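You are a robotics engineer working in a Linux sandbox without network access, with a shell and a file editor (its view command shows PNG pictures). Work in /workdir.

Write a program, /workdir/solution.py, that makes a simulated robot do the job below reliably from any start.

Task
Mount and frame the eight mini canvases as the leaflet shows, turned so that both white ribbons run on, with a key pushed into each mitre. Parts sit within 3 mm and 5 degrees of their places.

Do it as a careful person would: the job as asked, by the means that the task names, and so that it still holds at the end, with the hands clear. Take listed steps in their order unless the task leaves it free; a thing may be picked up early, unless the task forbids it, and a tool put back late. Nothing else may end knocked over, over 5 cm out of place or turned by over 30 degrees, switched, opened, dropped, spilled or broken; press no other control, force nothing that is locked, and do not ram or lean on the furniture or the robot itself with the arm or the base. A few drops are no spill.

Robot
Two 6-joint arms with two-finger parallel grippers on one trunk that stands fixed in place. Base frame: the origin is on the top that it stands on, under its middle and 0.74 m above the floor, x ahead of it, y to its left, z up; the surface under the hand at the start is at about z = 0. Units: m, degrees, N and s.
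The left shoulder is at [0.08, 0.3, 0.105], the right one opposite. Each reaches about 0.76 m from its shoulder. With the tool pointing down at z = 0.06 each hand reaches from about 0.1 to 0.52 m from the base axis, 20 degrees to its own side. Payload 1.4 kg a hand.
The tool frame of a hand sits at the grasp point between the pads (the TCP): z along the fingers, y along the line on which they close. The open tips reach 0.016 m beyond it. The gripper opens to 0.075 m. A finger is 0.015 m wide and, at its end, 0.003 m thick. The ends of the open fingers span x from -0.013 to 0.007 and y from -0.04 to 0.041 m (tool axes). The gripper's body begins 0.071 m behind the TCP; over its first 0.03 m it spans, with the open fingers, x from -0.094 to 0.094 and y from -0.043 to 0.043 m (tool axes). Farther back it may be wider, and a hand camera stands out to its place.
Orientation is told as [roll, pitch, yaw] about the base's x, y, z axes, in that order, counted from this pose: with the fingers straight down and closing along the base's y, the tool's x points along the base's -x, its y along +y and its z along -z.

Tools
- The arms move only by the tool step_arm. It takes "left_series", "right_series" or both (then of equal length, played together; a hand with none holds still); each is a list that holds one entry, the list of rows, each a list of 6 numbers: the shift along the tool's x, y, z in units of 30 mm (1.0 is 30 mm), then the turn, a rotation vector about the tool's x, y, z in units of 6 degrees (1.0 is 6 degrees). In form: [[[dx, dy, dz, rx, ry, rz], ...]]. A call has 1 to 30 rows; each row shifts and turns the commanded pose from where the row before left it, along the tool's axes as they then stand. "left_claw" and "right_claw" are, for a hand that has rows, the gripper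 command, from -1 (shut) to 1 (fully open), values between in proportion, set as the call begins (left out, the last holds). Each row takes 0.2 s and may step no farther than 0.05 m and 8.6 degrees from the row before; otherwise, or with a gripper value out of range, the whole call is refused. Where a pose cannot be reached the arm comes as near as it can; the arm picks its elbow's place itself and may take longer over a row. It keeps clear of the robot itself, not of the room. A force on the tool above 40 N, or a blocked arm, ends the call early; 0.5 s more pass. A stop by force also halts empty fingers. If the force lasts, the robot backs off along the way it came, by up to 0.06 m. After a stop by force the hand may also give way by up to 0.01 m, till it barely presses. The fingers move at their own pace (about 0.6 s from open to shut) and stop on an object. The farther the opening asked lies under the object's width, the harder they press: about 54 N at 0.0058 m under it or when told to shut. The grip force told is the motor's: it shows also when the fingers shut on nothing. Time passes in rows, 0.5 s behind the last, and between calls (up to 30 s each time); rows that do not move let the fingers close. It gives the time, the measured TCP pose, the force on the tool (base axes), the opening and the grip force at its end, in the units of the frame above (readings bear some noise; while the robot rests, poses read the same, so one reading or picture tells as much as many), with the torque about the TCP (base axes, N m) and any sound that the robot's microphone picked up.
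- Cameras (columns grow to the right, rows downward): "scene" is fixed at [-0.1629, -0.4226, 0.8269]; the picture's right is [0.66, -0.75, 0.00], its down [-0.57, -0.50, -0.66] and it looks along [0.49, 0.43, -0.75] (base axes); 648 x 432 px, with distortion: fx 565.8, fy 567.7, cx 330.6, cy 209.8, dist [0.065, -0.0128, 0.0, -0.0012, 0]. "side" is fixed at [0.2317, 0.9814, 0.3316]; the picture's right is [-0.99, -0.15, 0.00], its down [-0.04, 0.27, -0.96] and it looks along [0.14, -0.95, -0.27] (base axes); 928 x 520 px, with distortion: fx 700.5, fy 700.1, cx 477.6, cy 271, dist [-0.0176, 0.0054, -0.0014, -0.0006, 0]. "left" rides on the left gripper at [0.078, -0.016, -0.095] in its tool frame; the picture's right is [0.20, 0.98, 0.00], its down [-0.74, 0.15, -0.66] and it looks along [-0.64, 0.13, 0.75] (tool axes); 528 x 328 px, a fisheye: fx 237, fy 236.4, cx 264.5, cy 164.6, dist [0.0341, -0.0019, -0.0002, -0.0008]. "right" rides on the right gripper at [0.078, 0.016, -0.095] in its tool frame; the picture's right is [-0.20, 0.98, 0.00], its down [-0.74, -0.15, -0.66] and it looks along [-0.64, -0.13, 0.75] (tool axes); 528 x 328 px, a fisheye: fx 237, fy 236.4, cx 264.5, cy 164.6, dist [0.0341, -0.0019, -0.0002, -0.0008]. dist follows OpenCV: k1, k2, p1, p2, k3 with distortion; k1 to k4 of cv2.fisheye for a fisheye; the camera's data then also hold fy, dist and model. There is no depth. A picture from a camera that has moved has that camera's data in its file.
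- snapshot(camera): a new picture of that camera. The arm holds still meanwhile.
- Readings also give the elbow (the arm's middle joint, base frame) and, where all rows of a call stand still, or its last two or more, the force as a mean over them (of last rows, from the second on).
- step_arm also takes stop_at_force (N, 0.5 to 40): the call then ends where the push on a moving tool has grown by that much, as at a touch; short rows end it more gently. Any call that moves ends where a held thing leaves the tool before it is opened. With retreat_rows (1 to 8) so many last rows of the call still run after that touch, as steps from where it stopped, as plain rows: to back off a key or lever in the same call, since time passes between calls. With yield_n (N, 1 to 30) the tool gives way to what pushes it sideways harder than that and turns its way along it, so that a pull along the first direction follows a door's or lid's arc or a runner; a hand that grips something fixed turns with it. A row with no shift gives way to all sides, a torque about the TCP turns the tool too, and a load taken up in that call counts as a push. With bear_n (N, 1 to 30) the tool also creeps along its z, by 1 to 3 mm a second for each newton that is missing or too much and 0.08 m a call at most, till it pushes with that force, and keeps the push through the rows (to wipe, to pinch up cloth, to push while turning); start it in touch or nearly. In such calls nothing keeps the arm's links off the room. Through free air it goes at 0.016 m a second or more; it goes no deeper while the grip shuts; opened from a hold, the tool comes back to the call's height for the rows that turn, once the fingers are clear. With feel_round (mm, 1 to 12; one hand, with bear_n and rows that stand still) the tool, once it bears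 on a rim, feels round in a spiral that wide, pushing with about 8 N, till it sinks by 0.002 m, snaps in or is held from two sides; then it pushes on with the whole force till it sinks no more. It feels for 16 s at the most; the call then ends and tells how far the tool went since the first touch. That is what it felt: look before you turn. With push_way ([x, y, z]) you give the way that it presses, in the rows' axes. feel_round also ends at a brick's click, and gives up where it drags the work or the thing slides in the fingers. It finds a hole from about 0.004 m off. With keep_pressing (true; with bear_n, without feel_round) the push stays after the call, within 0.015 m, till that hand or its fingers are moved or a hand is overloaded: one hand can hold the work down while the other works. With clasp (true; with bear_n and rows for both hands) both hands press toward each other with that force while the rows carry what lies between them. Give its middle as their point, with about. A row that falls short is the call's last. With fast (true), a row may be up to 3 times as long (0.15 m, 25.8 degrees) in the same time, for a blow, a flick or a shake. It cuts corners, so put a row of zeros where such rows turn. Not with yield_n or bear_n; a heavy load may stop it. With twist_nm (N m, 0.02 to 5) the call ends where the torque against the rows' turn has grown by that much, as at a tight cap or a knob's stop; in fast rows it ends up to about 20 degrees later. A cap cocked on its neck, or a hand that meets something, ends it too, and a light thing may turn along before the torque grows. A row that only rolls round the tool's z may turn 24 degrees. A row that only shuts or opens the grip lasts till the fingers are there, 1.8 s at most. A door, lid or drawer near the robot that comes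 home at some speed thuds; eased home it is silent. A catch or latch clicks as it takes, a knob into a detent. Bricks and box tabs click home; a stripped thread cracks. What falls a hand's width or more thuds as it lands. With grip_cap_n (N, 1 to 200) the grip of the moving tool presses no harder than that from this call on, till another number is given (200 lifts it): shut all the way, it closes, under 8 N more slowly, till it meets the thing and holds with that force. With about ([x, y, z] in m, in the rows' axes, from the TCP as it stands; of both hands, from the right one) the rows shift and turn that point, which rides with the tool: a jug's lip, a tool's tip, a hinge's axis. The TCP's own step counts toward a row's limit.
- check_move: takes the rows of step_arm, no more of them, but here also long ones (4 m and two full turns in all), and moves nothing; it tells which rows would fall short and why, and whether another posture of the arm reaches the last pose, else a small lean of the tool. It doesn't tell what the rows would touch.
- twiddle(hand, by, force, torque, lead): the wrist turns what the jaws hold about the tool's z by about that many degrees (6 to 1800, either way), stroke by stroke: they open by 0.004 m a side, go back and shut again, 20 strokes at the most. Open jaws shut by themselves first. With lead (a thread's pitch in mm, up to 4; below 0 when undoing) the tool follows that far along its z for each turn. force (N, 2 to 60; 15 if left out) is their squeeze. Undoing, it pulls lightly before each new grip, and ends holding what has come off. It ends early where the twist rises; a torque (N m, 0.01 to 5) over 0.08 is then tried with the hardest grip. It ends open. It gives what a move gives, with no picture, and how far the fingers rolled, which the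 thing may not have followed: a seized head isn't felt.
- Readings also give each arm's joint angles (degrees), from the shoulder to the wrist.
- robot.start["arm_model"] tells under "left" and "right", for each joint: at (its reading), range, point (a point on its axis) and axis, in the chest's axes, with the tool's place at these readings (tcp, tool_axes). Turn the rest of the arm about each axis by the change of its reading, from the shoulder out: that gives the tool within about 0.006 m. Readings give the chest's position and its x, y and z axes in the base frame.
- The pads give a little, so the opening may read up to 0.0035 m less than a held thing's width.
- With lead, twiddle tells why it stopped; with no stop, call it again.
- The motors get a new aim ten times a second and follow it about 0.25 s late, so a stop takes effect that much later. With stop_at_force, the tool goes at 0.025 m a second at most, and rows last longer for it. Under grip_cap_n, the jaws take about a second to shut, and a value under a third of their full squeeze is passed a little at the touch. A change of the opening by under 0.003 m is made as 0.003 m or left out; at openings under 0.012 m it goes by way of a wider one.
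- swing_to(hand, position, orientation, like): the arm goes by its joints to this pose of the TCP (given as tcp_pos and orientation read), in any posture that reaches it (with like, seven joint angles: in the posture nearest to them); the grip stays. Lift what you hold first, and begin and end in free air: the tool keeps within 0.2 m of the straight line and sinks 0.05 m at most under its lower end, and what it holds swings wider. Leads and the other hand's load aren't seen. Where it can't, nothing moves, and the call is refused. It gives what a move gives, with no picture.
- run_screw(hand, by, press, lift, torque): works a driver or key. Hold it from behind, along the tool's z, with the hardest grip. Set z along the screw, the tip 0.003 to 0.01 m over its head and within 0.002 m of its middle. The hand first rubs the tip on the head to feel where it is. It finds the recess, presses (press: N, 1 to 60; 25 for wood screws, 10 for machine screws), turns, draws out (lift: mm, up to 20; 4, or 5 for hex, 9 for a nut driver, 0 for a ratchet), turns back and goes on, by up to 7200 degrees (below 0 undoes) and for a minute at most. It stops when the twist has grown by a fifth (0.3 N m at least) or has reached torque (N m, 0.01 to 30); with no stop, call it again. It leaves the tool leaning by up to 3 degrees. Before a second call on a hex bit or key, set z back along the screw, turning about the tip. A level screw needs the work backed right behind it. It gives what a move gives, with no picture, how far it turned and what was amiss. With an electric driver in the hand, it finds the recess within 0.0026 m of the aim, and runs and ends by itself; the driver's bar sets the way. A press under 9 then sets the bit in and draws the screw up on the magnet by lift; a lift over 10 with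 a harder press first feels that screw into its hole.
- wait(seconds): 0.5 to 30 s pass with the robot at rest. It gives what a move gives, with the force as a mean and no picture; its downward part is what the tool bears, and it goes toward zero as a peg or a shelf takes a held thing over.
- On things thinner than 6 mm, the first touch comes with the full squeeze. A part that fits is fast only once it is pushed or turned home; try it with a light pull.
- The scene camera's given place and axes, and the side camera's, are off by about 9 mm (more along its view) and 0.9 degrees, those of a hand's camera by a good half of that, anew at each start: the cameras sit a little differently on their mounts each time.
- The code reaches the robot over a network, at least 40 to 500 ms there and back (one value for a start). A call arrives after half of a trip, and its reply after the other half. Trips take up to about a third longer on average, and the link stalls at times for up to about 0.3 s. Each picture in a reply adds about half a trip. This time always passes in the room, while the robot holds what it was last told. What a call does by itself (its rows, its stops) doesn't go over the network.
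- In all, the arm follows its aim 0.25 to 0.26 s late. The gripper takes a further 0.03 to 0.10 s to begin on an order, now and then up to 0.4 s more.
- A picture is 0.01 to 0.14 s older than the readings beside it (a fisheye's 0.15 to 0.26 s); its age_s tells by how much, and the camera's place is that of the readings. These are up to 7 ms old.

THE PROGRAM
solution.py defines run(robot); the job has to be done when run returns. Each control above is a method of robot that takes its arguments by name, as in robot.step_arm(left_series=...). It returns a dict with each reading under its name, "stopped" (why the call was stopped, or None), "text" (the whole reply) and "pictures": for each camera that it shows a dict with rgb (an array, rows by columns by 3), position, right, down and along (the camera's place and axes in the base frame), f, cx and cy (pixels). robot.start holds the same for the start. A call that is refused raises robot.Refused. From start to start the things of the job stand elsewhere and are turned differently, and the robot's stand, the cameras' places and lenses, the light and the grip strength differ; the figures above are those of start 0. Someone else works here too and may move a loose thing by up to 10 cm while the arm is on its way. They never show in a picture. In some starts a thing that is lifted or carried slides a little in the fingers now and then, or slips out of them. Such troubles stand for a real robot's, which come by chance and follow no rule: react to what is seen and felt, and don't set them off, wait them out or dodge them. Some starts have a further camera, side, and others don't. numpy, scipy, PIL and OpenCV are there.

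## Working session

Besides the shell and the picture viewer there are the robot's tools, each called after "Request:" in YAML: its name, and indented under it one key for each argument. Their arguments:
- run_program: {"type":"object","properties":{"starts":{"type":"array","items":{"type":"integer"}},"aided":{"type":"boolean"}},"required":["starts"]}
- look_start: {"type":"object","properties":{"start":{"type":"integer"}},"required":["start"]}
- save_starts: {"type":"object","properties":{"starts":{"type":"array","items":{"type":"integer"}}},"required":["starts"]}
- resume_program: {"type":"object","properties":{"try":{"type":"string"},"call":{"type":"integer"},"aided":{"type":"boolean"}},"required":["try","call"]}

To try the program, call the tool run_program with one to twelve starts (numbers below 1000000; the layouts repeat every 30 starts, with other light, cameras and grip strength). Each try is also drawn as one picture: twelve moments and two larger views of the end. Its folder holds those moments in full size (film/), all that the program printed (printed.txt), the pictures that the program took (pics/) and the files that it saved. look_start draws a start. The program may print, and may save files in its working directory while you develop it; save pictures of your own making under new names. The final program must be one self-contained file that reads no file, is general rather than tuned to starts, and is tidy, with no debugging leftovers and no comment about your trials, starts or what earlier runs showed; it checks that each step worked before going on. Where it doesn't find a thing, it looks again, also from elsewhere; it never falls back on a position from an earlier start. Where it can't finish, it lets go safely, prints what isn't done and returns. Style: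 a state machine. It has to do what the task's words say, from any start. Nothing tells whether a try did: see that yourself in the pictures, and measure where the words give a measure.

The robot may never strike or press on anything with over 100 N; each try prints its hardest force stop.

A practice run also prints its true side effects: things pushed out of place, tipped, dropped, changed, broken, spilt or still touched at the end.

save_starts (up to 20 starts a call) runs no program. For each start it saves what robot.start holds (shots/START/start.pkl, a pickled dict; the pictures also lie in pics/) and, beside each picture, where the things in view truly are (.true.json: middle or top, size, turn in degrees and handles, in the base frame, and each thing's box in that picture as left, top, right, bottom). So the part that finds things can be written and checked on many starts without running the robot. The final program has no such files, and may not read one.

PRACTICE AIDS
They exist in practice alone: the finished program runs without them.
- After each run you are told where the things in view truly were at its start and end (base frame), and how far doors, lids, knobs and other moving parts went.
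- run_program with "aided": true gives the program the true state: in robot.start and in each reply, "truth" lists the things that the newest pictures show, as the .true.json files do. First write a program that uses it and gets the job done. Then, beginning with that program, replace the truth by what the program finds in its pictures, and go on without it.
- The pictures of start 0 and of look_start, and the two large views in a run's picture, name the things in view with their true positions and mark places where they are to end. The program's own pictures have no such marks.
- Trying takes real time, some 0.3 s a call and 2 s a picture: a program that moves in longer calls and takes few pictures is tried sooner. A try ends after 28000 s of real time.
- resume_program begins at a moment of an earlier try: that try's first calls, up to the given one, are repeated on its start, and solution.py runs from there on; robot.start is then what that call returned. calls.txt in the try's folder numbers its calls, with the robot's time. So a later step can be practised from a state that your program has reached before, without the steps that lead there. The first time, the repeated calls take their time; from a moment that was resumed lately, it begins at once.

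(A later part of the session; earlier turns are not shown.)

```bash
cd /workdir && cat src/j_views.py src/k_finder.py
```

```text
# --------------------------------------------------------------------------------------
# Looking the table over
# --------------------------------------------------------------------------------------

CELL = 0.005  # of maps of the table
COARSE = 3  # pixels to a ray, where a whole picture is foreseen
SURVEY_OPENING = 0.012
TIPPING_MARGIN = 10 * DEG


def grid(xs, ys, z=0.0):
    return np.stack([*np.meshgrid(xs, ys, indexing="ij"), np.full((len(xs), len(ys)), z)], -1)


def grown(mask, pixels):
    disc = cv2.getStructuringElement(cv2.MORPH_ELLIPSE, (2 * pixels + 1, 2 * pixels + 1))
    return cv2.dilate(mask.astype(np.uint8), disc) > 0


def balanced_hsv(rgb, table):
    """Hue, saturation and value of colours, in a light in which the table is white."""
    return cv2.cvtColor((rgb / table).astype(np.float32), cv2.COLOR_RGB2HSV)


def behind(eye, points, boxes, balls=np.zeros((0, 4))):
    """Which points are hidden from the eye by one of the boxes or balls."""
    lines, hidden = points - eye, np.zeros(len(points), bool)
    for T, half in boxes:
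        start, along = apply(inv(T), eye), lines @ T[:3, :3] + 1e-12
        a, b = (-start - half) / along, (half - start) / along
        hidden |= np.maximum(np.minimum(a, b).max(1), 0) < np.minimum(np.maximum(a, b).min(1), 1)
    centres = balls[:, :3] - eye
    ahead = unit(lines) @ centres.T
    return hidden | ((ahead > 0) & ((centres ** 2).sum(1) - ahead ** 2 < balls[:, 3] ** 2)).any(1)


class View:
    """A hand camera's picture and what it should show. The table is in sight where it is `clear`."""

    def __init__(self, scene, arm, picture):
        self.scene, self.arm, self.picture = scene, arm, picture
        picture.pose = arm.camera()
        pixels = picture.lattice(COARSE)
        self.rays = picture.rays(pixels.reshape(-1, 2))
        eye, rays = picture.pose[:3, 3], self.rays @ picture.pose[:3, :3].T
        points = eye + rays * (eye[2] / np.maximum(-rays[:, 2:], 1e-3))
        room, own = Room(scene, arm), arm_balls(arm, arm.q[None], np.zeros((0, 4)))[0]
        hidden = behind(eye, points, room.robot[::2] + room.robot[1:2], np.vstack([own[:8], room.other[0]]))
        hidden |= np.isfinite(look_along(picture.pose, self.rays, scene.hiding(arm)[:1])[0])
        hidden |= ~picture.inside(pixels.reshape(-1, 2)) | (np.linalg.norm(points - eye, axis=1) > 0.6)
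        self.past_robot = ~grown(self.enlarged(hidden), 2)
        if scene.board.pose is not None:
            hidden |= behind(eye, points, room.tall)
        self.clear = ~grown(self.enlarged(hidden), 2)
        self.renderings = {}
        soft = cv2.GaussianBlur(picture.rgb, (0, 0), 0.7)
        ground = soft[self.clear & self.enlarged(np.isinf(self.foreseen()[0]))]
        grey = ground[np.ptp(ground, axis=1) < 0.2 * ground.max(1)]
        self.hsv = balanced_hsv(soft, np.median(grey if len(grey) > 500 else soft.reshape(-1, 3), 0))

    def foreseen(self, but=None):
        """For each ray, the depth and the colour (hue, saturation, value) that the known things give."""
        depth, colours = np.full(len(self.rays), np.inf), np.zeros((len(self.rays), 3), np.float32)
        for body in self.scene.known():
            if body is not but:
                if body not in self.renderings:
                    self.renderings[body] = look_along(self.picture.pose, self.rays, [(body.shape, body.place())])
                nearer = self.renderings[body][0] < depth
                depth[nearer], colours[nearer] = (values[nearer] for values in self.renderings[body])
        return depth, balanced_hsv(colours[None], MATERIALS["table"][0])[0]

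    def enlarged(self, values):
        """From one value a ray to one a pixel."""
        width, height = self.picture.size
        values = values.reshape(-(-height // COARSE), -1, *values.shape[1:])
        return values.repeat(COARSE, 0).repeat(COARSE, 1)[:height, :width]

    def shows(self, points):
        return self.picture.lookup(self.picture.pixels(points), self.clear)

    def guess_board(self):
        """Where the table, as seen from above, looks most like the board, and how much so."""
        def tones(rgb):
            return np.sqrt(cv2.GaussianBlur(rgb, (0, 0), 0.8))

        plan = grid(*(np.arange(CELL / 2 - half, half, CELL) for half in (0.11, 0.175)))
        eye = shift(z=50)
        _, pattern = look_along(eye, unit(plan.reshape(-1, 3) - eye[:3, 3]), [(board_shape(), np.eye(4))])
        pattern, n = pattern.reshape(plan.shape), 110
        middle = self.picture.pose[:2, 3]
        points = grid(*(middle[:, None] + np.arange(-n, n + 1) * CELL), PLINTH_TOP)
        top, shown = self.picture.sample(self.picture.pixels(points)), self.shows(points)
        top[~shown] = np.median(self.picture.rgb[self.clear], 0)
        guesses = []
        for yaw in range(-88, 90, 4):
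            turned = cv2.warpAffine(top, cv2.getRotationMatrix2D((n, n), -yaw, 1), top.shape[:2],
                                    borderMode=cv2.BORDER_REPLICATE)
            scores = cv2.matchTemplate(tones(turned), tones(pattern), cv2.TM_CCOEFF_NORMED)
            best = np.unravel_index(scores.argmax(), scores.shape)
            offset = (best + (np.array(pattern.shape[:2]) - 1) / 2 - n) * CELL
            guesses.append((flat(*middle, yaw * DEG) @ shift(*offset), scores[best]))
        return max(guesses, key=lambda guess: guess[1])


def sharpness(eye, points):
    """How well things on the table show from the eye, from 0 to 1."""
    distance = np.linalg.norm(points - eye, axis=-1)
    return np.clip((0.52 - distance * np.sqrt(distance / eye[..., 2])) / 0.2, 0, 1)


class Survey:
    """Chooses the postures to look from. `wanted` tells how much each of the `spots` calls for a look."""

    def __init__(self, scene):
        self.scene = scene
        spots = grid(np.arange(-0.04, 0.8, 0.025), np.arange(-1, 1, 0.025)).reshape(-1, 3)
        reach = np.min([np.linalg.norm(spots - shoulder(arm.side), axis=1) for arm in scene.arms], 0)
        self.spots = spots[reach < 0.74]
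        self.wanted = np.zeros(len(self.spots))
        self.map = grid(np.arange(-0.05, 0.75, CELL), np.arange(-0.9, 0.9, CELL))
        self.bare = np.zeros(self.map.shape[:2], bool)
        self.leaflet_votes = np.zeros(len(LEAFLET_PLACES))
        self.outlooks = {arm: self.sample_outlooks(arm) for arm in scene.arms}

    def sample_outlooks(self, arm):
        """Random postures with the hand high and the camera looking down, and how well each shows each spot."""
        low, high = np.array([(-110, -35, 45, 40, 45, -112), (110, 50, 130, 85, 135, 112)]) * DEG
        q = np.random.default_rng(0).uniform(low, high, (8000, 6))
        balls, cameras = arm_balls(arm, q, hand_balls(FULL_OPENING, arm.side)), forward(q, arm.side) @ arm.mount
        good = ((balls[:, 8:, 2] - balls[:, 8:, 3]).min(1) > 0.08) & (cameras[:, 2, 2] < -0.68)
        q, cameras = q[good][:1200], cameras[good][:1200]
        lens = Picture(self.scene.robot.start["pictures"][arm.name])
        pixels = lens.lattice(1)
        depth, _ = look_along(arm.mount, lens.rays(pixels.reshape(-1, 2)), [(hand_shape(SURVEY_OPENING), np.eye(4))])
        clear = ~grown(np.isfinite(depth).reshape(pixels.shape[:2]) | ~lens.inside(pixels), 22)
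        return q, np.array([lens.lookup(lens.project(apply(inv(T), self.spots)), clear)
                            * sharpness(T[:3, 3], self.spots) for T in cameras], np.float32)

    def want(self, middle, radius, weight=1.0):
        """Calls for looks round a place."""
        wanted = weight * np.exp(-0.5 * (np.linalg.norm(self.spots[:, :2] - middle[:2], axis=1) / radius) ** 2)
        self.wanted = np.maximum(self.wanted, wanted * (box_distance(self.spots, bench_boxes(self.scene)) > 0))

    def move_on(self, arms):
        """Takes one of the arms to where its camera shows most of what is wanted, and returns it."""
        options = []
        for arm in arms:
            q, coverage = self.outlooks[arm]
            effort = abs(q - arm.q).max(1) + abs(self.scene.other(arm).q - PARKED).max()
            gains = coverage @ self.wanted / (1 + effort / (400 * DEG))
            gains *= Room(self.scene, arm, parked=True).gaps(q, FULL_OPENING) > 0.025
            options += [(gains[i], arm, i) for i in np.argsort(-gains)[:8]]
        for _, arm, i in sorted(options, key=lambda option: -option[0]):
            q, coverage = self.outlooks[arm]
            park(self.scene, self.scene.other(arm))
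            self.wanted *= 1 - 0.4 * coverage[i]
            coverage[i] = 0
            try:
                travel(self.scene, arm, q[i], SURVEY_OPENING)
                return arm
            except NoWay:
                continue
        raise NoWay

    def note(self, view):
        """Takes in what a view shows. Spots where something unexplained lies stay wanted."""
        picture, eye = view.picture, view.picture.pose[:3, 3]
        covered = view.enlarged(np.isfinite(view.foreseen()[0]))
        bare = (view.hsv[..., 1] < 0.13) & (abs(view.hsv[..., 2] - 1) < 0.55) & view.clear & ~covered
        settled = ~grown(~(bare | grown(covered, 4)), 2) & view.clear
        self.wanted *= 1 - 0.8 * picture.lookup(picture.pixels(self.spots), settled) * sharpness(eye, self.spots)
        self.bare |= picture.lookup(picture.pixels(self.map), bare) & (sharpness(eye, self.map) > 0.2)

    def note_leaflet(self, view):
        """Narrows down where the leaflet stands, by where its white margins could show against the table."""
        picture, plane = view.picture, self.scene.board.pose @ LEAFLET_PLANE
        for sign, place in itertools.product((1, -1), range(len(LEAFLET_PLACES))):
            edge = LEAFLET_PLACES[place] + sign * LEAFLET_HALF
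            points = grid(edge + sign * np.array([-7, -5, 5, 8, 12]) * MM, np.linspace(0.011, 0.07, 12))
            points = apply(plane, points[..., [2, 0, 1]])
            pixels = picture.pixels(points)
            if picture.lookup(pixels, view.past_robot).all() and np.linalg.norm(points[0, 0] - picture.pose[:3, 3]) < 0.42:
                tones = np.log(picture.sample(pixels).min(-1) + 5)
                steps = tones[:2].mean(0) - tones[2:].max(0)
                self.leaflet_votes[place] += np.clip((min(steps[:2].mean(), np.median(steps)) - 0.06) / 0.08, -0.5, 1)
        self.scene.leaflet_places = LEAFLET_PLACES[self.leaflet_votes > self.leaflet_votes.max() - 1.2]

    def free_spots(self, part):
        """Poses at which a part could be set down, and what speaks against each, such as ground not seen bare.

        A part that is not upright is tilted so far that it tips onto its next face.
        """
        chance, n = np.random.default_rng(0), 6000
        poses = from_vectors(chance.uniform((0.08, -0.6, 0), (0.58, 0.6, 0), (n, 3)),
                             chance.uniform(-np.pi, np.pi, (n, 1)) * (0, 0, 1))
        ground = grid(*(np.linspace(-half, half, int(half / 0.006) + 2) for half in np.add(part.size[:2], 0.018)))
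        ground = apply(poses, ground.reshape(-1, 3)) + (0, 0, 0.002)
        cells = np.clip((ground - self.map[0, 0])[..., :2] / CELL + 0.5, 0, np.array(self.bare.shape) - 1).astype(int)
        under = box_distance(ground.reshape(-1, 3), [part.box()]).reshape(n, -1) < 0.015
        clutter = 1 - (self.bare[cells[..., 0], cells[..., 1]] | under).mean(1)
        room = Room(self.scene, self.scene.arms[0], [part])
        free = [i for i in np.flatnonzero(clutter < 0.2)[:900]
                if box_distance(ground[i], room.low + room.tall + room.robot).min() > 0][:350]
        ways = (0,) if not part.roll else (0, 1, -1) if part.kind == "key" or part.roll == 2 else (0, part.roll - 2)
        tilt = np.arctan2(2 * part.size[1], part.size[2]) + TIPPING_MARGIN
        spots = np.concatenate([poses[free] @ turn(0, way * tilt) for way in ways])
        costs = np.concatenate([10 * clutter[free] + 6 * (part.roll > 0 and not way) for way in ways])
        return shift(z=SPOT_HEIGHT) @ resting(spots, skin(part.shape, 150)[0], []), costs
# --------------------------------------------------------------------------------------
# Finding parts by their colours and silhouettes
# --------------------------------------------------------------------------------------

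TINTS = {  # hue and its tolerance (degrees), least and most saturation, most brightness (the table's is 1)
    "purple": (267, 22, 0.22, 2, 9), "blue": (222, 18, 0.25, 2, 9), "teal": (182, 18, 0.25, 2, 9),
    "green": (112, 28, 0.22, 2, 9), "pink": (330, 18, 0.18, 2, 9), "red": (0, 11, 0.3, 2, 9),
    "orange": (22, 8, 0.4, 2, 9), "yellow": (53, 11, 0.3, 2, 9),
    "bar": (31.5, 7, 0.27, 0.68, 9), "key": (18, 12, 0.12, 0.52, 0.95),
}
FALLEN = spread(4, 6)  # the covariance of a part that may lie anyhow


def likeness(hsv, material, leeway=1.0):
    """How much colours are like a material's, from 0 to 1."""
    hue, tolerance, least, most, brightest = TINTS[material]
    tests = ((leeway * tolerance - abs(wrap(hsv[..., 0] - hue, 360))) / (0.6 * tolerance),
             (hsv[..., 1] - least) / 0.1, (leeway * most - hsv[..., 1]) / 0.1, (brightest - hsv[..., 2]) / 0.2)
    return np.clip(np.minimum.reduce(tests) + 0.5, 0, 1)


def resting(poses, points, boxes):
    """The poses, raised or lowered till the points rest on the table or on level boxes."""
    points = apply(poses, points)
    ground = np.zeros(points.shape[:2])
    for T, half in boxes:
        over = (abs((points - T[:3, 3]) @ T[:3, :2]) < half[:2]).all(-1)
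        ground = np.maximum(ground, over * (T[2, 3] + half[2]))
    poses[:, 2, 3] += (ground - points[..., 2]).max(1)
    return poses


class Finder:
    """Seeks one part in one view. `telling` marks the pixels where its colour would mean something."""

    def __init__(self, view, part):
        self.view, self.part, self.picture, self.scene = view, part, view.picture, view.scene
        self.depth, expected = view.foreseen(but=part)
        self.telling = view.clear & ~grown(view.enlarged(likeness(expected, part.material, 1.6) > 0.3), 3)
        self.like = likeness(view.hsv, part.material) * self.telling

    def cover(self, poses, count, margin=0.0):
        """For the silhouette at each pose: its area in the part's colour and its telling area, in pixels."""
        _, points, normals = skin(self.part.shape, count, margin)
        seen = inv(self.picture.pose) @ poses
        points, normals = apply(seen, points), normals @ seen[:, :3, :3].swapaxes(1, 2)
        areas = np.maximum(-(points * normals).sum(-1), 0) / (points ** 2).sum(-1) ** 1.5 * self.picture.focal.prod()
        pixels = self.picture.project(points)
        return [(areas * self.picture.lookup(pixels, image)).sum(1) for image in (self.like, self.telling)]

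    def overlap(self, T):
        """The shares of the silhouette, and of a rim round it, that have the part's colour."""
        (like, area), (wider_like, wider_area) = (np.ravel(self.cover(T[None], 3000, m)) for m in (0.0, 0.005))
        return like / (area + 10), (wider_like - like) / max(wider_area - area, 0.2 * area, 10)

    def patch(self, T, points):
        """The share of these points that tell anything, and the share of those that have the part's colour."""
        pixels = self.picture.pixels(apply(T, points.reshape(-1, 3)))
        telling, like = (self.picture.lookup(pixels, image) for image in (self.telling, self.like))
        return telling.mean(), like.sum() / max(telling.sum(), 1)

    def in_sight(self, T):
        """Whether enough of the part would show to tell what it is. Of a long bar one end will do."""
        points = skin(self.part.shape, 3000, 0.005)[1]
        ends = [self.patch(T, points[points[:, 0] * sign > 0.75 * self.part.size[0]])[0] > 0.55 for sign in (1, -1)]
        shown = self.patch(T, points)[0]
        return shown > 0.55 and all(ends) or self.part.kind == "long bar" and shown > 0.68 and any(ends)

    def ends_there(self, T, least):
        """Whether the part's colour is seen to stop at so many of its ends, and to go on at none."""
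        (x, y, height), stops = self.part.size, []
        for sign in (1, -1):
            patches = [self.patch(T, grid(sign * (x + np.linspace(0.002, 0.012, 5)), np.linspace(-y, y, 7), z))
                       for z in (0, height)]
            if any(shown > 0.5 for shown, _ in patches):
                stops.append(any(shown > 0.5 and like < 0.3 for shown, like in patches))
        return all(stops) and len(stops) >= least

    def is_gone(self):
        """Whether the part would show plainly where it is believed to be, and does not."""
        T, eye = self.part.pose, self.picture.pose[:3, 3]
        points = apply(T, skin(self.part.shape, 150)[1])
        pixels, distances = self.picture.pixels(points), np.linalg.norm(points - eye, axis=1)
        unhidden = self.picture.lookup(pixels, self.view.enlarged(self.depth)) > distances - 0.01
        plain = unhidden & self.picture.lookup(pixels, self.telling) & (distances < 0.3)
        return plain.mean() > 0.6 and self.overlap(T)[0] < 0.2

    def agrees(self):
        """Whether the colours fit the believed pose."""
        inside, rim = self.overlap(self.part.pose)
        return inside > 0.2 and rim < 0.3 * inside and not (self.part.colour and self.ribbon_turn(self.part.pose))

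    def blobs(self):
        """For each patch of the part's colour that could be it, the rays (base frame) through its pixels."""
        mask = cv2.morphologyEx((self.like > 0.5).astype(np.uint8), cv2.MORPH_CLOSE,
                                np.ones((9, 9) if self.part.colour else (1, 1), np.uint8))
        count, labels, stats, _ = cv2.connectedComponentsWithStats(mask)
        eye = self.picture.pose[:3, 3]
        for label in sorted(range(1, count), key=lambda i: -stats[i, cv2.CC_STAT_AREA])[:12]:
            rays = self.picture.rays(np.argwhere(labels == label)[:, ::-1]) @ self.picture.pose[:3, :3].T
            distances = eye[2] / np.maximum(-rays[:, 2], 0.1)
            size = (distances ** 2).sum() / self.picture.focal.prod() / (4 * self.part.size[0] * self.part.size[1])
            if len(rays) > 45 and 0.25 < size < 7 and np.median(distances) < 0.45:
                yield rays

    def best_pose(self, rays, fallen):
        """The pose whose silhouette best covers a patch, found by random trials that narrow down."""
        chance, eye, (half, _, height) = np.random.default_rng(0), self.picture.pose[:3, 3], self.part.size
        count, n, centre = 160 if half > 0.05 else 90, 900 if fallen else 350, shift(z=height / 2)
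        rays = rays[chance.integers(len(rays), size=(2, n))]
        ends = eye + rays * ((height / 2 + fallen * chance.uniform(0, 0.035, n) - eye[2]) / rays[..., 2])[..., None]
        along = ends[1] - ends[0]
        poses = from_vectors(ends.mean(0), np.arctan2(along[:, 1:2], along[:, :1]) * (0, 0, 1))
        poses = poses @ from_vectors(chance.normal(size=(n, 1)) * (0.25 * half, 0, 0), np.zeros((n, 3)))
        boxes = [box for box in Room(self.scene, self.view.arm, [self.part]).low
                 if fallen and box_distance(ends[0, :40], [box]).min() < half + 0.02]
        support = np.vstack(skin(self.part.shape, 150)[:2]) - centre[:3, 3]
        steps = np.array([0.12 * half + 0.002, 0.004, 0.004, fallen * (0.12 if half > 0.05 else 0.3), fallen * 0.005 / half, 0.005 / half])
        for scale in (1.0, 0.7, 0.5, 0.3, 0.2, 0.1):
            poses = resting(poses, support, boxes)
            like, area = self.cover(poses @ inv(centre), count)
            faults = (area - 2 * like) / (like.max() + 1) + 4 * poses[:, 2, 3] + (poses[:, 2, 2] < np.cos(48 * DEG))
            best = poses[np.argsort(faults)[:10]]
            trials = chance.normal(size=(n // 2, 6)) * steps * scale
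            trials[:, 5] += np.pi * (chance.random(n // 2) < 0.2)
            poses = np.vstack([best, best[chance.integers(10, size=n // 2)] @ from_vectors(trials[:, :3], trials[:, 3:])])
        return best[0] @ inv(centre)

    def ribbon_turn(self, T):
        """By how much a canvas's pose has to be turned to have its ribbon where it shows; None if that is unclear."""
        steps = np.linspace(-21, 21, 22)
        spots = grid(steps, steps, CANVAS_HEIGHT / MM)
        middle = np.polyval(np.polyfit((-25, 0, 25), RIBBONS[self.part.colour], 2), spots[..., 0])
        ribbon, scores = np.exp(-0.5 * ((spots[..., 1] - middle) / 3.5) ** 2), []
        for quarter in range(4):
            pixels = self.picture.pixels(apply(T @ turn(2, quarter * np.pi / 2), spots * MM))
            shown = self.picture.lookup(pixels, self.view.clear)
            if shown.mean() < 0.6:
                return None
            scores.append(np.corrcoef(ribbon[shown], -self.picture.lookup(pixels, self.view.hsv)[shown][:, 1])[0, 1])
        second, best = np.sort(scores)[-2:]
        return np.argmax(scores) * np.pi / 2 if best > 0.5 and best > second + 0.15 else None

    def slot_votes(self):
        """How plainly a bar's ends show the slots in the face that is believed to have them; below 0 in the other."""
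        slot = flat(BAR_MITRE[self.part.kind], 0, 135 * DEG) @ shift(y=SLOT_INSET)
        spots = np.vstack([apply(slot, grid(np.linspace(4, 9.5, 4), np.linspace(-3, 3, 4)).reshape(-1, 3) * MM),
                           grid(slot[0, 3] - np.linspace(20, 30, 4) * MM, np.linspace(-8, 8, 4) * MM).reshape(-1, 3)])
        T, eye, votes = self.part.pose @ self.part.upright_axes, self.picture.pose[:3, 3], 0
        for end, face in itertools.product((1, -1), repeat=2):
            points = apply(T, spots * (end, 1, 1) + (0, 0, BAR_HEIGHT * (face > 0)))
            pixels, distance = self.picture.pixels(points), np.linalg.norm(eye - points[0])
            shown = self.picture.lookup(pixels, self.view.clear & self.view.enlarged(self.depth > distance - 0.005))
            if shown.all() and distance < 0.33 and face * unit(eye - points[0]) @ T[:3, 2] > 0.62:
                inside, beside = self.picture.sample(pixels.reshape(2, -1, 2))
                wood = np.median(beside, 0)
                contrast = np.percentile(np.linalg.norm(inside - wood, axis=1), 75) / np.linalg.norm(wood)
                votes += face * np.clip((contrast - 0.24) / 0.1, -1, 1)
        return votes

    def mitre_votes(self):
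        """By how many edge points a bar's mitres match better than they would if it lay end for end."""
        part, votes = self.part, 0
        for sign, T in ((1, part.pose), (-1, part.pose @ turn(2, np.pi))):
            fit = Fit(self.picture, [(part.shape, T)], FALLEN / 4, self.scene.hiding(self.view.arm, [part]))
            for outline in fit.outlines.values():
                votes += sign * ((abs(fit.errors[0]) < 1) & (abs(outline.points[:, 0]) > part.size[0] - 0.03)).sum()
        return votes

    def orient_bar(self):
        """Only its mitres and slots tell which way round and which way up a dropped bar lies."""
        part = self.part
        mitres = np.inf if part.roll % 2 else self.mitre_votes()
        if mitres < -12:
            part.turn_round()
        if abs(mitres) > 12:
            part.slot_votes += self.slot_votes()
        if part.slot_votes < (-0.5 if part.seat is None else -2.5):
            part.turn_over()

    def fitted(self, T, covariance):
        """The pose that the picture's edges give near T, and the share of the outline that they confirm."""
        self.part.assume(T, covariance)
        _, fit = self.scene.match(self.view.arm, self.picture, [self.part])
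        self.part.pose = None
        return fit.pose(), fit.shares[0]

    def is_convincing(self, T, share, level, in_sight):
        inside, rim = self.overlap(T)
        ends = in_sight * (1 if self.part.kind == "long bar" else 2)
        if self.part.material == "bar" and not (inside > (0.88 if level else 0.75) and self.ends_there(T, ends)):
            return False
        if self.part.material == "bar" and not level and share > 0.68:
            return True
        if level and box_distance(apply(T, [(0, 0, 0.005)]), Room(self.scene, self.view.arm).low)[0] < 0:
            return False
        return inside > 0.55 and rim < (0.2 if self.part.kind == "key" else 0.35) and share > (0.7 if level else 0.55)

    def candidates(self, fallen):
        """A fallen bar may lie among others, so that only its edges tell where it ends."""
        is_bar = self.part.material == "bar"
        for rays in self.blobs():
            T, covariance = self.best_pose(rays, fallen), FALLEN
            (inside, rim), in_sight, level = self.overlap(T), self.in_sight(T), lies_flat(T)
            if inside < 0.55 or rim > 0.6 or not (in_sight or fallen and is_bar):
                continue
            if level:
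                T, covariance = flat(*T[:2, 3], yaw_of(T)), lying(3, 0.3 / self.part.size[0] ** 0.7)
            guesses = [T @ flat(slide, 0, flip) for flip in (0, np.pi)[:1 + is_bar]
                       for slide in ((0,) if in_sight else np.arange(-0.036, 0.04, 0.012))]
            T, share = max((self.fitted(guess, covariance) for guess in guesses), key=lambda fit: fit[1])
            angle = self.ribbon_turn(T) if self.part.colour else 0
            if angle is not None and self.is_convincing(T, share, level, in_sight):
                yield T @ turn(2, angle), covariance, share

    def on_seats(self):
        """A fallen part may have slid onto one of its seats, where its silhouette tells little."""
        part, covariance = self.part, spread(1, 1)
        top = grid(*(np.linspace(-0.5, 0.5, 7) * half for half in part.size[:2]), part.size[2]).reshape(-1, 3)
        for seat in self.scene.free_seats(part):
            points = apply(self.scene.board.pose @ seat, top)
            colours = self.picture.lookup(self.picture.pixels(points), self.view.hsv)
            if (self.view.shows(points) * likeness(colours, part.material)).mean() > 0.6:
                T, share = self.fitted(self.scene.board.pose @ seat, covariance)
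                if share > 0.7 and (not part.colour or self.ribbon_turn(T) == 0):
                    yield T, covariance, share

    def find(self, fallen=False):
        """Tells whether the view shows the part; if so, the belief takes it in. A fallen one may lie anyhow."""
        part = self.part
        part.pose = None
        part.lay(0)
        found = [(share + 0.1, 0, T, covariance) for T, covariance, share in (self.on_seats() if fallen else ())]
        for roll in {"bar": (0, 1, 3), "key": (0, 1)}.get(part.material, (0,)) if fallen else (0,):
            part.lay(roll)
            for tilted in {False, fallen}:
                found += [(share + 0.05 * lies_flat(T), roll, T, covariance)
                          for T, covariance, share in self.candidates(tilted)]
        if found:
            _, roll, T, covariance = max(found, key=lambda candidate: candidate[0])
            part.lay(roll)
            part.assume(T, covariance)
            self.scene.observe(self.view.arm, self.picture, [part], least=0.4)
        return bool(found)
```

```bash
cd /workdir && sed -n 73,112p runs/023_start19/out.txt | cut -c1-210; echo ......;  sed -n 286,456p runs/023_start19/out.txt | cut -c1-170 | grep -v -E "mitres|ease_in -> withdraw|withdraw -> aim|push"
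```

```text
[122 279s] FORGET short bar 2 (0.099 -0.050 -0.000 y90 t0)
[122 279s]    LOST short bar True
[122 279s] FORGET long bar 3 (0.526 -0.364 -0.000 y121 t0)
[122 279s]    LOST long bar True
[122 279s] FORGET key 1 (0.175 0.047 -0.000 y-21 t0)
[122 279s]    LOST key True
[122 279s] FORGET key 1 (0.166 0.096 0.000 y10 t0)
[122 279s]    LOST key True
[122 279s] choose -> search  
[124 286s]    found key (0.175 0.047 0.000 y159 t0) fallen roll 1
[124 286s]    found key (0.168 0.088 0.004 y9 t36) fallen roll 0
[124 286s]    found short bar (0.099 -0.050 -0.000 y-90 t0) fallen roll 0
[124 286s]    mitres short bar 57
[124 286s]    slot short bar roll 0 0.0+-2.0
[124 286s] search -> search missing long 
[126 294s]    found long bar (0.527 -0.363 0.000 y122 t0) fallen roll 3
[126 294s] search -> search missing  
[126 294s] choose -> approach long bar (0.515 0.027 0.000 y91 t0) left cost 1.37 pitch 28 seat (0.238 0.024 0.014 y90 t0) sb0 
[130 305s]    mitres long bar 27
[130 305s] approach -> descend [  2.38   6.68 -50.51  -1.43  -0.15  -0.20] 
[132 307s]    mitres long bar 26
[132 307s] descend -> grip [ 0.20 -1.31  0.93  0.52 -0.04  0.06] 
[133 309s] grip -> lift 0.0256 
[135 311s] lift -> bring  
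[137 316s] bring -> aim long bar (0.237 0.028 0.049 y91 t1) left cost 0.10 pitch 28 seat (0.238 0.024 0.014 y90 t0) sb0 
[142 321s]    MOVED long bar held [-15.38  -0.32  33.43 174.13  -0.82 -44.04]
[150 328s] aim -> ease_in [ 1.36  0.12 16.14 -0.06 -0.42  0.09] m0 n4 [-2.6  4.2  4.2] 
[152 330s]    push [0.  0.  7.1] [ 1.80  1.11  4.99  0.66 -0.75  0.12] [0.5 0.3 1.3]
[152 330s] ease_in -> press [ 1.80  1.11  4.99  0.66 -0.75  0.12] m0 n0 [0.5 0.3 1.3] 
[154 333s]    push [ 0.  0. -3.] [ 1.70  1.10  1.21  0.40 -0.42  0.07] [-0.2  2.4  9.1]
[156 335s]    push [ 0.  0. -6.] [ 1.80  1.06  1.24  0.27 -0.38  0.10] [ 0.2  2.4 13.1]
[156 335s] press -> release [ 1.80  1.06  1.24  0.27 -0.38  0.10] m0 n0 [ 0.2  2.4 13.1] 
[159 339s]    mitres short bar 53
[159 339s]    mitres long bar 33
[159 339s] release -> choose [0.00 0.00 0.00 0.00 0.00 0.00] m0 n0 [-0.4 -0.2 -2.5] 
[159 339s] choose -> examine  
[162 349s] examine -> choose  
[162 349s] choose -> examine  
[164 353s]    mitres short bar 67
[164 353s]    slot short bar roll 0 0.0+2.0
......
[435 766s] press -> withdraw [ 0.51  3.75  5.59  0.44 -0.19 -0.38] m3 n0 [ 1.9 -2.3 19. ] 
[443 774s] aim -> ease_in [ 0.36  1.77  8.49  0.83  0.21 -0.06] m4 n1 [-1.3  1.4  3.5] 
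[445 776s] ease_in -> press [ 0.27  3.73  6.12  0.92  0.15 -0.07] m4 n0 [ 2.5 -1.8 10.4] 
[453 786s] press -> withdraw [ 0.35  3.69  5.46  0.75 -0.24 -0.17] m4 n0 [ 1.8 -2.6 20. ] 
[463 796s] aim -> ease_in [-0.69  0.28  9.84  1.44 -0.10 -0.18] m5 n2 [-1.3  1.6  4.5] 
[467 801s] withdraw -> bring  
[469 806s] bring -> set_down key (0.129 0.565 0.042 y61 t2) left cost 0.86 pitch 2 STAGE (0.127 0.565 0.003 y61 t0) sb2 
[473 812s] set_down -> choose  
[473 812s] choose -> approach key (0.468 -0.326 -0.000 y156 t0) right cost 0.01 pitch 0 seat (0.242 -0.121 0.028 y-45 t0) sb0 
[477 822s] approach -> descend [ -0.28  -0.02 -49.77  -0.07   0.08  -0.08] 
[479 825s] descend -> grip [-0.46  0.33 -0.46 -0.01  0.20  0.12] 
[480 826s] grip -> lift 0.023 
[482 828s] lift -> bring  
[485 837s] bring -> aim key (0.242 -0.122 0.069 y-45 t0) right cost 0.00 pitch 0 seat (0.242 -0.120 0.028 y-45 t0) sb0 
[498 849s] aim -> ease_in [ 0.28 -0.05  5.50 -0.52 -0.37 -0.05] m0 n4 [-0.8 -0.1  0.4] 
[498 849s] ease_in -> press [ 0.28 -0.05  5.50 -0.52 -0.37 -0.05] m0 n0 [-0.8 -0.1  0.4] 
[500 851s] press -> release [ 0.01  0.16 -0.16  0.02 -0.31 -0.01] m0 n0 [1.7 1.4 4.6] 
[503 854s] release -> choose [ 0.07  0.03 -0.09  0.04 -0.17  0.10] m0 n0 [-0.5  0.2 -1.7] 
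[503 854s] choose -> approach key (0.516 0.261 0.000 y-106 t0) left cost 0.48 pitch 20 seat (0.240 0.168 0.028 y-135 t0) sb0 
[507 862s] approach -> descend [  2.04   1.38 -52.90  -0.17   0.05  -0.48] 
[509 865s] descend -> grip [ 1.02  0.26 -0.71  0.19  0.42  0.43] 
[510 866s] grip -> lift 0.0227 
[512 868s] lift -> bring  
[514 872s] bring -> aim key (0.238 0.170 0.067 y-134 t1) left cost 0.02 pitch 19 seat (0.240 0.168 0.028 y-135 t0) sb0 
[521 879s] aim -> ease_in [ 0.10 -0.32  6.88 -0.13  0.12 -0.25] m0 n1 [0.  0.1 0.1] 
[521 879s] ease_in -> press [ 0.10 -0.32  6.88 -0.13  0.12 -0.25] m0 n0 [0.  0.1 0.1] 
[523 881s] press -> release [ 0.10  0.26 -0.29  0.30  0.07 -0.23] m0 n0 [-0.7 -0.4  3.9] 
[526 885s] release -> choose [-0.13  0.32 -0.27  0.37  0.10 -0.12] m0 n0 [ 0.3  1.1 -2. ] 
[526 885s] choose -> approach key (0.124 0.562 -0.000 y62 t0) left cost 0.08 pitch 0 seat (0.398 0.170 0.028 y-44 t0) sb2 
[529 892s] approach -> descend [ -2.12   1.66 -49.84   0.37   0.03  -0.13] 
[531 894s] descend -> grip [-0.56  0.27  0.11 -0.03  0.13 -0.25] 
[532 896s] grip -> lift 0.0227 
[534 898s] lift -> bring  
[536 904s] bring -> aim key (0.397 0.170 0.070 y-45 t1) left cost 0.02 pitch 0 seat (0.398 0.170 0.028 y-44 t0) sb2 
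[551 918s] aim -> ease_in [ 0.05 -0.05 10.12 -0.07  1.01  1.34] m0 n5 [-2.4  1.7  3.1] 
[559 926s] aim -> ease_in [ 0.15 -0.66  9.57 -1.22  0.10 -0.19] m1 n0 [-1.8  1.3  4.2] 
[569 936s] aim -> ease_in [-0.31  0.88  9.39 -0.01  0.51  0.22] m2 n1 [-0.7  1.7  2.2] 
[573 941s] withdraw -> bring  
[575 942s] bring -> aim key (0.400 0.169 0.069 y-45 t1) left cost 0.01 pitch 3 seat (0.399 0.170 0.028 y-45 t0) sb3 
[584 951s] aim -> ease_in [ 0.04 -0.48 10.95 -0.31  0.01  0.91] m3 n2 [-1.7 -0.1  3.6] 
[592 959s] aim -> ease_in [ 0.58 -0.47 10.24 -0.51  0.02 -0.25] m4 n0 [-2.7  0.3  3.6] 
[610 976s] aim -> ease_in [-0.28  0.21 10.56 -0.15 -0.02  2.23] m5 n5 [-2.4  2.2  3.1] 
[614 981s] withdraw -> bring  
[616 986s] bring -> set_down key (0.163 0.521 0.043 y-14 t1) left cost 0.95 pitch 6 STAGE (0.164 0.523 0.003 y-14 t0) sb4 
[620 992s] set_down -> choose  
[620 992s] choose -> approach key (0.163 0.521 -0.000 y-14 t0) left cost 0.15 pitch 0 seat (0.399 0.170 0.028 y-45 t0) sb4 
[623 994s] approach -> descend [ -2.90  -0.19 -51.17  -0.02  -0.54   0.16] 
[625 997s] descend -> grip [ 0.92  0.07  0.34 -0.12  0.09 -0.02] 
[626 998s] grip -> lift 0.0227 
[628 1000s]    MOVED key held [  -0.99   -0.37   24.75  121.61 -121.50  -11.43]
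[628 1000s] lift -> bring  
[630 1005s] bring -> aim key (0.400 0.169 0.070 y-44 t0) left cost 0.03 pitch 12 seat (0.399 0.170 0.028 y-45 t0) sb4 
[639 1013s] aim -> ease_in [-0.09  0.21  9.70  0.33  0.18  0.18] m0 n2 [0.  1.9 2. ] 
[653 1026s] aim -> ease_in [-0.07  0.24  9.73  0.16  0.06 -1.34] m1 n3 [-2.7  0.8  5.2] 
[669 1041s] aim -> ease_in [ 0.17  0.83 10.22  0.22 -0.00 -1.72] m2 n4 [-2.  -0.7  3.4] 
[673 1045s] withdraw -> bring  
[675 1047s] bring -> aim key (0.399 0.170 0.069 y-44 t0) left cost 0.03 pitch 12 seat (0.399 0.169 0.028 y-44 t0) sb5 
[682 1053s] aim -> ease_in [ 0.15 -0.87 10.57  0.11 -0.12  0.13] m3 n1 [-1.6  2.6  2.4] 
[698 1068s] aim -> ease_in [ 0.62  0.15 10.05 -0.26  0.34 -1.16] m4 n4 [-3.4  1.3  3.6] 
[714 1082s] aim -> ease_in [-0.52  0.16  9.80 -0.00 -0.06  0.33] m5 n4 [-1.3  1.6  2.3] 
[718 1087s] withdraw -> bring  
[720 1092s] bring -> set_down key (0.165 0.521 0.042 y-14 t0) left cost 1.20 pitch 12 STAGE (0.164 0.523 0.003 y-14 t0) sb6 
[724 1098s] set_down -> choose  
[724 1098s] choose -> approach key (0.163 0.522 0.000 y-15 t0) left cost 0.55 pitch 0 seat (0.399 0.169 0.028 y-44 t0) sb7 
[727 1101s] approach -> descend [ -2.88  -0.00 -51.20  -0.07  -0.31   0.75] 
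[729 1103s] descend -> grip [ 1.53  1.15  0.80 -0.12  0.08  0.36] 
[730 1105s] grip -> lift 0.023 
[732 1107s]    MOVED key held [  -2.24   -0.39   21.78  122.30 -122.23  -10.18]
[732 1107s] lift -> bring  
[734 1112s] bring -> aim key (0.398 0.169 0.069 y-45 t0) left cost 0.03 pitch 10 seat (0.399 0.169 0.028 y-44 t0) sb7 
[751 1127s] aim -> ease_in [-0.11  0.08  9.80  0.10  0.43  0.84] m0 n6 [-0.9  0.5  3.2] 
[763 1138s] aim -> ease_in [-0.14  0.17  9.72 -0.09  0.32  0.39] m1 n2 [-2.9  1.   3.4] 
[773 1148s] aim -> ease_in [-0.12  1.00  9.96  0.12  0.12  0.25] m2 n1 [-3.   1.   3.5] 
[777 1153s] withdraw -> bring  
[779 1154s] bring -> aim key (0.397 0.170 0.067 y-44 t0) left cost 0.03 pitch 11 seat (0.399 0.169 0.028 y-44 t0) sb8 
[784 1159s] aim -> ease_in [-0.01 -0.31  9.97 -0.03  0.15 -0.07] m3 n0 [-2.6  1.6  3.1] 
[800 1174s] aim -> ease_in [ 0.76 -0.15  9.77 -0.44  0.23 -1.51] m4 n4 [-2.8  0.1  3.9] 
[808 1182s] aim -> ease_in [-0.38  0.16  9.68  0.05  0.01  0.35] m5 n0 [-1.9  1.2  3.8] 
[812 1186s] withdraw -> bring  
[814 1192s] bring -> set_down key (0.094 0.539 0.042 y-18 t0) left cost 0.98 pitch 11 STAGE (0.095 0.539 0.003 y-18 t0) sb9 
[818 1198s] set_down -> choose  
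[818 1198s] choose -> approach key (0.094 0.535 -0.000 y-19 t0) left cost 0.34 pitch 0 seat (0.399 0.169 0.028 y-45 t0) sb10 
[821 1201s] approach -> descend [ -2.82   0.27 -51.01   0.33  -0.33   0.37] 
[829 1208s] descend -> grip [-2.17  0.22 -1.44  0.08 -0.45 -0.07] 
[830 1209s] grip -> lift 0.0227 
[832 1211s] lift -> bring  
[834 1216s] bring -> aim key (0.400 0.168 0.068 y-45 t0) left cost 0.02 pitch 1 seat (0.399 0.169 0.028 y-45 t0) sb10 
[845 1226s] aim -> ease_in [ 0.28  0.15 10.55 -0.05  0.63  0.23] m0 n3 [-3.1  1.2  3.8] 
[855 1237s] aim -> ease_in [-0.03 -0.26  9.49 -0.27  0.19 -0.44] m1 n1 [-1.8  0.4  3. ] 
[869 1250s] aim -> ease_in [ 0.19  0.45 10.37 -0.48  0.21  0.95] m2 n3 [-3.4  0.9  2.6] 
[873 1255s] withdraw -> bring  
[875 1256s] bring -> aim key (0.399 0.169 0.067 y-45 t2) left cost 0.01 pitch 3 seat (0.399 0.170 0.028 y-44 t0) sb11 
[880 1262s] aim -> ease_in [ 0.11 -0.86 10.21 -1.42 -0.19 -0.08] m3 n0 [-2.6  0.8  3. ] 
[892 1273s] aim -> ease_in [ 0.63 -0.49 10.10 -1.63  0.27  1.70] m4 n2 [-1.5  0.7  4.9] 
[904 1285s] aim -> ease_in [-0.58 -0.49  9.88 -0.57  0.00  0.61] m5 n2 [-3.   0.5  5. ] 
```

```bash
cd /workdir && sed -n 259,286p runs/023_start19/out.txt | cut -c1-190; cat src/d_shapes.py
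```

```text
[362 689s]    slot long bar roll 0 2.0+1.0
[362 689s] approach -> descend [ -2.90   2.19 -50.37   2.33   2.28  -0.39] 
[366 694s]    mitres long bar -2
[366 694s] descend -> grip [-0.49  0.50 -1.48  0.14 -6.35 -0.90] 
[367 695s] grip -> lift 0.0227 
[369 698s] lift -> bring  
[371 701s] bring -> aim key (0.241 0.166 0.070 y45 t0) left cost 0.00 pitch 3 seat (0.240 0.168 0.028 y46 t0) sb0 
[382 712s] aim -> ease_in [-0.16  0.19  9.07  0.62 -0.26  0.25] m0 n3 [-1.4  0.4  5.1] 
[384 714s]    push [0.  0.  0.1] [-0.22  0.43  8.60 -0.03  0.11 -0.17] [ 1.7 -2.  10.7]
[384 714s] ease_in -> withdraw [-0.22  0.43  8.60 -0.03  0.11 -0.17] m0 n0 [ 1.7 -2.  10.7] 
[385 715s] withdraw -> aim  
[392 722s] aim -> ease_in [-0.04  0.26  9.72  0.25  0.15 -0.52] m1 n1 [-2.3  2.2  5.5] 
[394 724s]    push [0.  0.  0.7] [-0.29  0.59  9.52 -0.01  0.08 -0.17] [ 1.4 -1.7 13.7]
[394 724s] ease_in -> withdraw [-0.29  0.59  9.52 -0.01  0.08 -0.17] m1 n0 [ 1.4 -1.7 13.7] 
[395 725s] withdraw -> aim  
[408 737s] aim -> ease_in [-0.23  0.48  9.94 -0.22 -0.17  0.46] m2 n4 [-1.1  1.1  4.7] 
[410 739s]    push [0.  0.  0.9] [-0.19  0.64  9.91 -0.28 -0.14  0.09] [ 0.  -1.1  9.4]
[410 739s] ease_in -> withdraw [-0.19  0.64  9.91 -0.28 -0.14  0.09] m2 n0 [ 0.  -1.1  9.4] 
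[412 742s] withdraw -> bring  
[414 743s] bring -> aim key (0.239 0.168 0.069 y46 t0) left cost 0.00 pitch 3 seat (0.240 0.168 0.028 y46 t0) sb1 
[425 754s] aim -> ease_in [ 0.02 -0.03  9.97  0.13  0.26 -0.16] m3 n3 [-2.1  0.4  4.8] 
[427 756s]    push [0. 0. 1.] [ 0.36  3.80  6.06  0.68  0.10 -0.07] [ 1.7 -0.3  9.6]
[427 756s] ease_in -> press [ 0.36  3.80  6.06  0.68  0.10 -0.07] m3 n0 [ 1.7 -0.3  9.6] 
[429 758s]    push [ 0.  0. -3.] [ 0.58  3.78  5.76  0.68  0.10 -0.11] [ 1.5 -0.2 12.2]
[431 760s]    push [ 0.  0. -6.] [ 0.57  3.74  5.64  0.69 -0.15 -0.33] [ 2.4  0.5 13.1]
[433 763s]    push [ 0.  0. -9.] [ 0.53  3.77  5.59  0.65 -0.16 -0.38] [ 2.4 -1.9 17. ]
[435 766s]    push [  0.   0. -12.] [ 0.51  3.75  5.59  0.44 -0.19 -0.38] [ 1.9 -2.3 19. ]
[435 766s] press -> withdraw [ 0.51  3.75  5.59  0.44 -0.19 -0.38] m3 n0 [ 1.9 -2.3 19. ] 
# --------------------------------------------------------------------------------------
# The kit and the hand as solid models. A part's origin is the middle of its underside
# --------------------------------------------------------------------------------------

BOARD_HALF, BOARD_TOP = (0.095, 0.160), 0.014
JIG_HALF, JIG_TOP, CLEAT_TOP, CLEAT_WIDTH = (0.1063, 0.1712), 0.0053, 0.0126, 0.0098
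PLINTH_HALF, PLINTH_TOP, BLOCK_HALF, BLOCK_TOP = 0.021, 0.0223, 0.0161, 0.0293
DOWEL_RADIUS, DOWEL_TOP = 0.004, 0.031
BLOCKS = list(itertools.product((0.0325, -0.0325), (0.0975, 0.0325, -0.0325, -0.0975)))
DOWELS = [(a * x, b * y) for x, y in ((0.0825, 0.090), (0.035, 0.1475)) for a in (1, -1) for b in (1, -1)]
FRAME_HALF = (0.0825, 0.1475)  # to the bars' middle lines
BAR_MITRE = {"long bar": 0.147, "short bar": 0.082}  # from a bar's middle to that of a mitre
BAR_HALF_WIDTH, BAR_HEIGHT, MITRE_GAP, HOLE_RADIUS = 0.01292, 0.01985, 0.00013, 0.00456
BAR_HALF_LENGTH = {"long bar": 0.160, "short bar": 0.095}
BAR_HOLE = {"long bar": 0.090, "short bar": 0.035}
SLOT_INSET = 0.00405  # from the middle of a mitre toward the frame's inside
SLOT_HALF, SLOT_WAIST, SLOT_FLOOR = (0.0122, 0.0070), 0.0037, 0.010
CANVAS_HALF, CANVAS_HEIGHT, CANVAS_SEAT = 0.0248, 0.0154, 0.022
KEY_HALF, KEY_WAIST, KEY_HEIGHT = (0.01187, 0.0064), 0.0035, 0.0178

# The leaflet leans back behind the board (board's axes). Where it stands along that plane has to be seen.
LEAFLET_PLANE, LEAFLET_HALF, LEAFLET_LENGTH = shift(0.227) @ turn(1, 30 * DEG), 0.21, 0.306
LEAFLET_PLACES = np.arange(-0.15, 0.1, 0.004)

# The leaflet's picture, seen from the robot: the far row, then the near one, from left to right.
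# With each colour, how far its ribbon runs off the canvas's x axis at one edge, the middle and the other edge (mm).
RIBBONS = {"purple": (-17, -6, 8), "blue": (15, 15, 11), "teal": (2, -12, -16), "green": (-15, -7, 7),
           "pink": (-15, -10, 3), "red": (13, 14, 13), "orange": (4, -10, -15), "yellow": (-14, -4, 10)}
COLOURS = list(RIBBONS)

# Cross-sections of a finger: height, front edge, back edge, inner face, outer face (tool axes).
FINGER = np.array([(16, 7, -4.4, 0.2, 2.76), (6.2, 6.9, -13.5, 0.06, 4.57), (-11, 7, -28.8, 0.94, 7.56),
                   (-43, 7, -58, 2.96, 20.9), (-64, 7, -62, 3.5, 24)]) * MM
FINGER_TIP = 0.016
FULL_OPENING = 0.075


def seats(kind, colour=None):
    """The places, in the board's axes, that such a part may take."""
    if kind == "canvas":
        return [flat(*BLOCKS[COLOURS.index(colour)], -90 * DEG, CANVAS_SEAT)]
    if kind == "long bar":
        return [flat(a * FRAME_HALF[0], 0, -a * 90 * DEG, BOARD_TOP) for a in (1, -1)]
    if kind == "short bar":
        return [flat(0, b * FRAME_HALF[1], (1 - b) * 90 * DEG, BOARD_TOP) for b in (1, -1)]
    x, y = np.add(FRAME_HALF, (BAR_MITRE["short bar"], BAR_MITRE["long bar"])) / 2 - SLOT_INSET * np.sqrt(0.5)
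    return [flat(a * x, b * y, -a * b * 45 * DEG + flip, BOARD_TOP + SLOT_FLOOR)
            for a in (1, -1) for b in (1, -1) for flip in (0, np.pi)]


@functools.cache
def board_shape():
    shape = Shape()
    shape.prism(rectangle(*BOARD_HALF), JIG_TOP, BOARD_TOP, "board")
    shape.ring(rectangle(*BOARD_HALF), BOARD_TOP, 8 * MM)
    for x, y in BLOCKS:
        shape.prism(rectangle(PLINTH_HALF, PLINTH_HALF, x, y), BOARD_TOP, PLINTH_TOP, "board", 14 * MM)
        shape.prism(rectangle(BLOCK_HALF, BLOCK_HALF, x, y), PLINTH_TOP, BLOCK_TOP, "pale", 8 * MM)
    for x, y in DOWELS:
        shape.prism(circle(DOWEL_RADIUS, x, y), BOARD_TOP, DOWEL_TOP - MM, "dowel")
        shape.ring(circle(DOWEL_RADIUS, x, y), BOARD_TOP, 5 * MM)
        shape.uprights(circle(DOWEL_RADIUS, x, y), BOARD_TOP, DOWEL_TOP - MM, 5 * MM)
    shape.prism(rectangle(*JIG_HALF), 0, JIG_TOP, "pale", 30 * MM)
    half = CLEAT_WIDTH / 2
    for a in (1, -1):
        for cleat in (rectangle(half, 0.120, a * (JIG_HALF[0] - half)),
                      rectangle(0.060, half, 0, a * (JIG_HALF[1] - half))):
            shape.prism(cleat, JIG_TOP, CLEAT_TOP, "pale")
            shape.ring(cleat, CLEAT_TOP, 25 * MM)
    return shape


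@functools.cache
def bar_shape(kind):
    """A mitred bar along x, with its outer edge at +y, two holes and half a slot in each mitre."""
    shape, width = Shape(), BAR_HALF_WIDTH
    along, inward = unit(np.array([1.0, 1.0])), unit(np.array([-1.0, 1.0]))
    middle = np.array([BAR_MITRE[kind], 0])
    face, slot = middle + MITRE_GAP * inward, middle - SLOT_INSET * along
    neck, back = slot + MITRE_GAP * inward, slot + SLOT_HALF[0] * inward
    end = np.array([(face[0] - face[1] - width, -width), neck - SLOT_WAIST * along, back - SLOT_HALF[1] * along,
                    back + SLOT_HALF[1] * along, neck + SLOT_WAIST * along, (face[0] - face[1] + width, width)])
    plain = end[2, 0]
    shape.prism(rectangle(plain, width), 0, BAR_HEIGHT, "bar")
    for sign in (1, -1):
        for piece in ([(plain, -width), *end[:3]], [end[2], end[3], (end[3, 0], width), (plain, width)],
                      [*end[3:], (end[3, 0], width)]):
            shape.prism(np.array(piece) * (sign, 1), 0, BAR_HEIGHT, "bar")
        shape.prism(end[1:5] * (sign, 1), 0, SLOT_FLOOR, "bar")
        corners = end * (sign, 1)
        for a, b in itertools.pairwise(corners):
            shape.edge((*a, BAR_HEIGHT), (*b, BAR_HEIGHT), 2 * MM)
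        shape.edge((*corners[0], 0), (*corners[-1], 0), 4 * MM)
        shape.uprights(corners[[0, -1]], 0, BAR_HEIGHT, 4 * MM)
        hole = circle(HOLE_RADIUS, sign * BAR_HOLE[kind])
        shape.prism(hole, -0.01 * MM, BAR_HEIGHT + 0.01 * MM, "hole")
        for z in (0, BAR_HEIGHT):
            shape.ring(hole, z, 5 * MM)
    for (x, y), z in itertools.product(end[[0, -1]], (0, BAR_HEIGHT)):
        shape.edge((-x, y, z), (x, y, z), 6 * MM)
    shape.landmarks = np.flatnonzero(np.hypot(abs(shape.points[:, 0]) - BAR_HOLE[kind], shape.points[:, 1]) < 0.006)
    return shape


@functools.cache
def canvas_shape(colour):
    shape = Shape()
    shape.prism(rectangle(CANVAS_HALF, CANVAS_HALF), 0, CANVAS_HEIGHT, colour, 4 * MM)
    return shape


@functools.cache
def key_shape():
    shape, (x, y) = Shape(), KEY_HALF
    outline = np.array([(x, y), (0, KEY_WAIST), (-x, y), (-x, -y), (0, -KEY_WAIST), (x, -y)])
    shape.prism(outline[[0, 1, 4, 5]], 0, KEY_HEIGHT, "key")
    shape.prism(outline[1:5], 0, KEY_HEIGHT, "key")
    shape.ring(outline, 0, 2.5 * MM)
    shape.ring(outline, KEY_HEIGHT, 2.5 * MM)
    shape.uprights(outline, 0, KEY_HEIGHT, 3 * MM)
    return shape


@functools.cache
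def part_model(kind, colour, roll):
    """A part that has rolled about its length by so many quarter turns.

    Gives its shape, its size (half length, half width, height), and where its upright axes have gone.
    """
    if kind == "canvas":
        shape, (x, y, height) = canvas_shape(colour), (CANVAS_HALF, CANVAS_HALF, CANVAS_HEIGHT)
    elif kind == "key":
        shape, (x, y, height) = key_shape(), (*KEY_HALF, KEY_HEIGHT)
    else:
        shape, (x, y, height) = bar_shape(kind), (BAR_HALF_LENGTH[kind], BAR_HALF_WIDTH, BAR_HEIGHT)
    size = (x, height / 2, 2 * y) if roll % 2 else (x, y, height)
    axes = shift(z=size[2] / 2) @ turn(0, roll * np.pi / 2) @ shift(z=-height / 2)
    return shape.moved(axes), size, axes


@functools.cache
def shade_shape():
    """The floor of a slot, as it looks under a key."""
    shape = Shape()
    shape.prism(rectangle(0.016, 0.012), 0, 0.2 * MM, "shade")
    return shape


@functools.cache
def hand_shape(opening):
    shape = Shape()
    for sign in (1, -1):
        levels = np.array([[(front, inner, z), (front, outer, z), (back, outer, z), (back, inner, z)]
                           for z, front, back, inner, outer in FINGER])
        levels = (levels + (0, opening / 2, 0)) * (1, sign, 1)
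        for lower, upper in itertools.pairwise(levels):
            shape.solid(np.vstack([lower, upper]), "finger")
        for level, corner in itertools.product(range(3), (0, 1, 3)):
            shape.edge(levels[level, corner], levels[level + 1, corner], 3 * MM if level else 2 * MM)
        shape.edge(levels[0, 0], levels[0, 1], 0.7 * MM)
    shape.solid(list(itertools.product((-0.094, 0.009), (-0.065, 0.065), (-0.058, -0.075))), "finger")
    return shape
```

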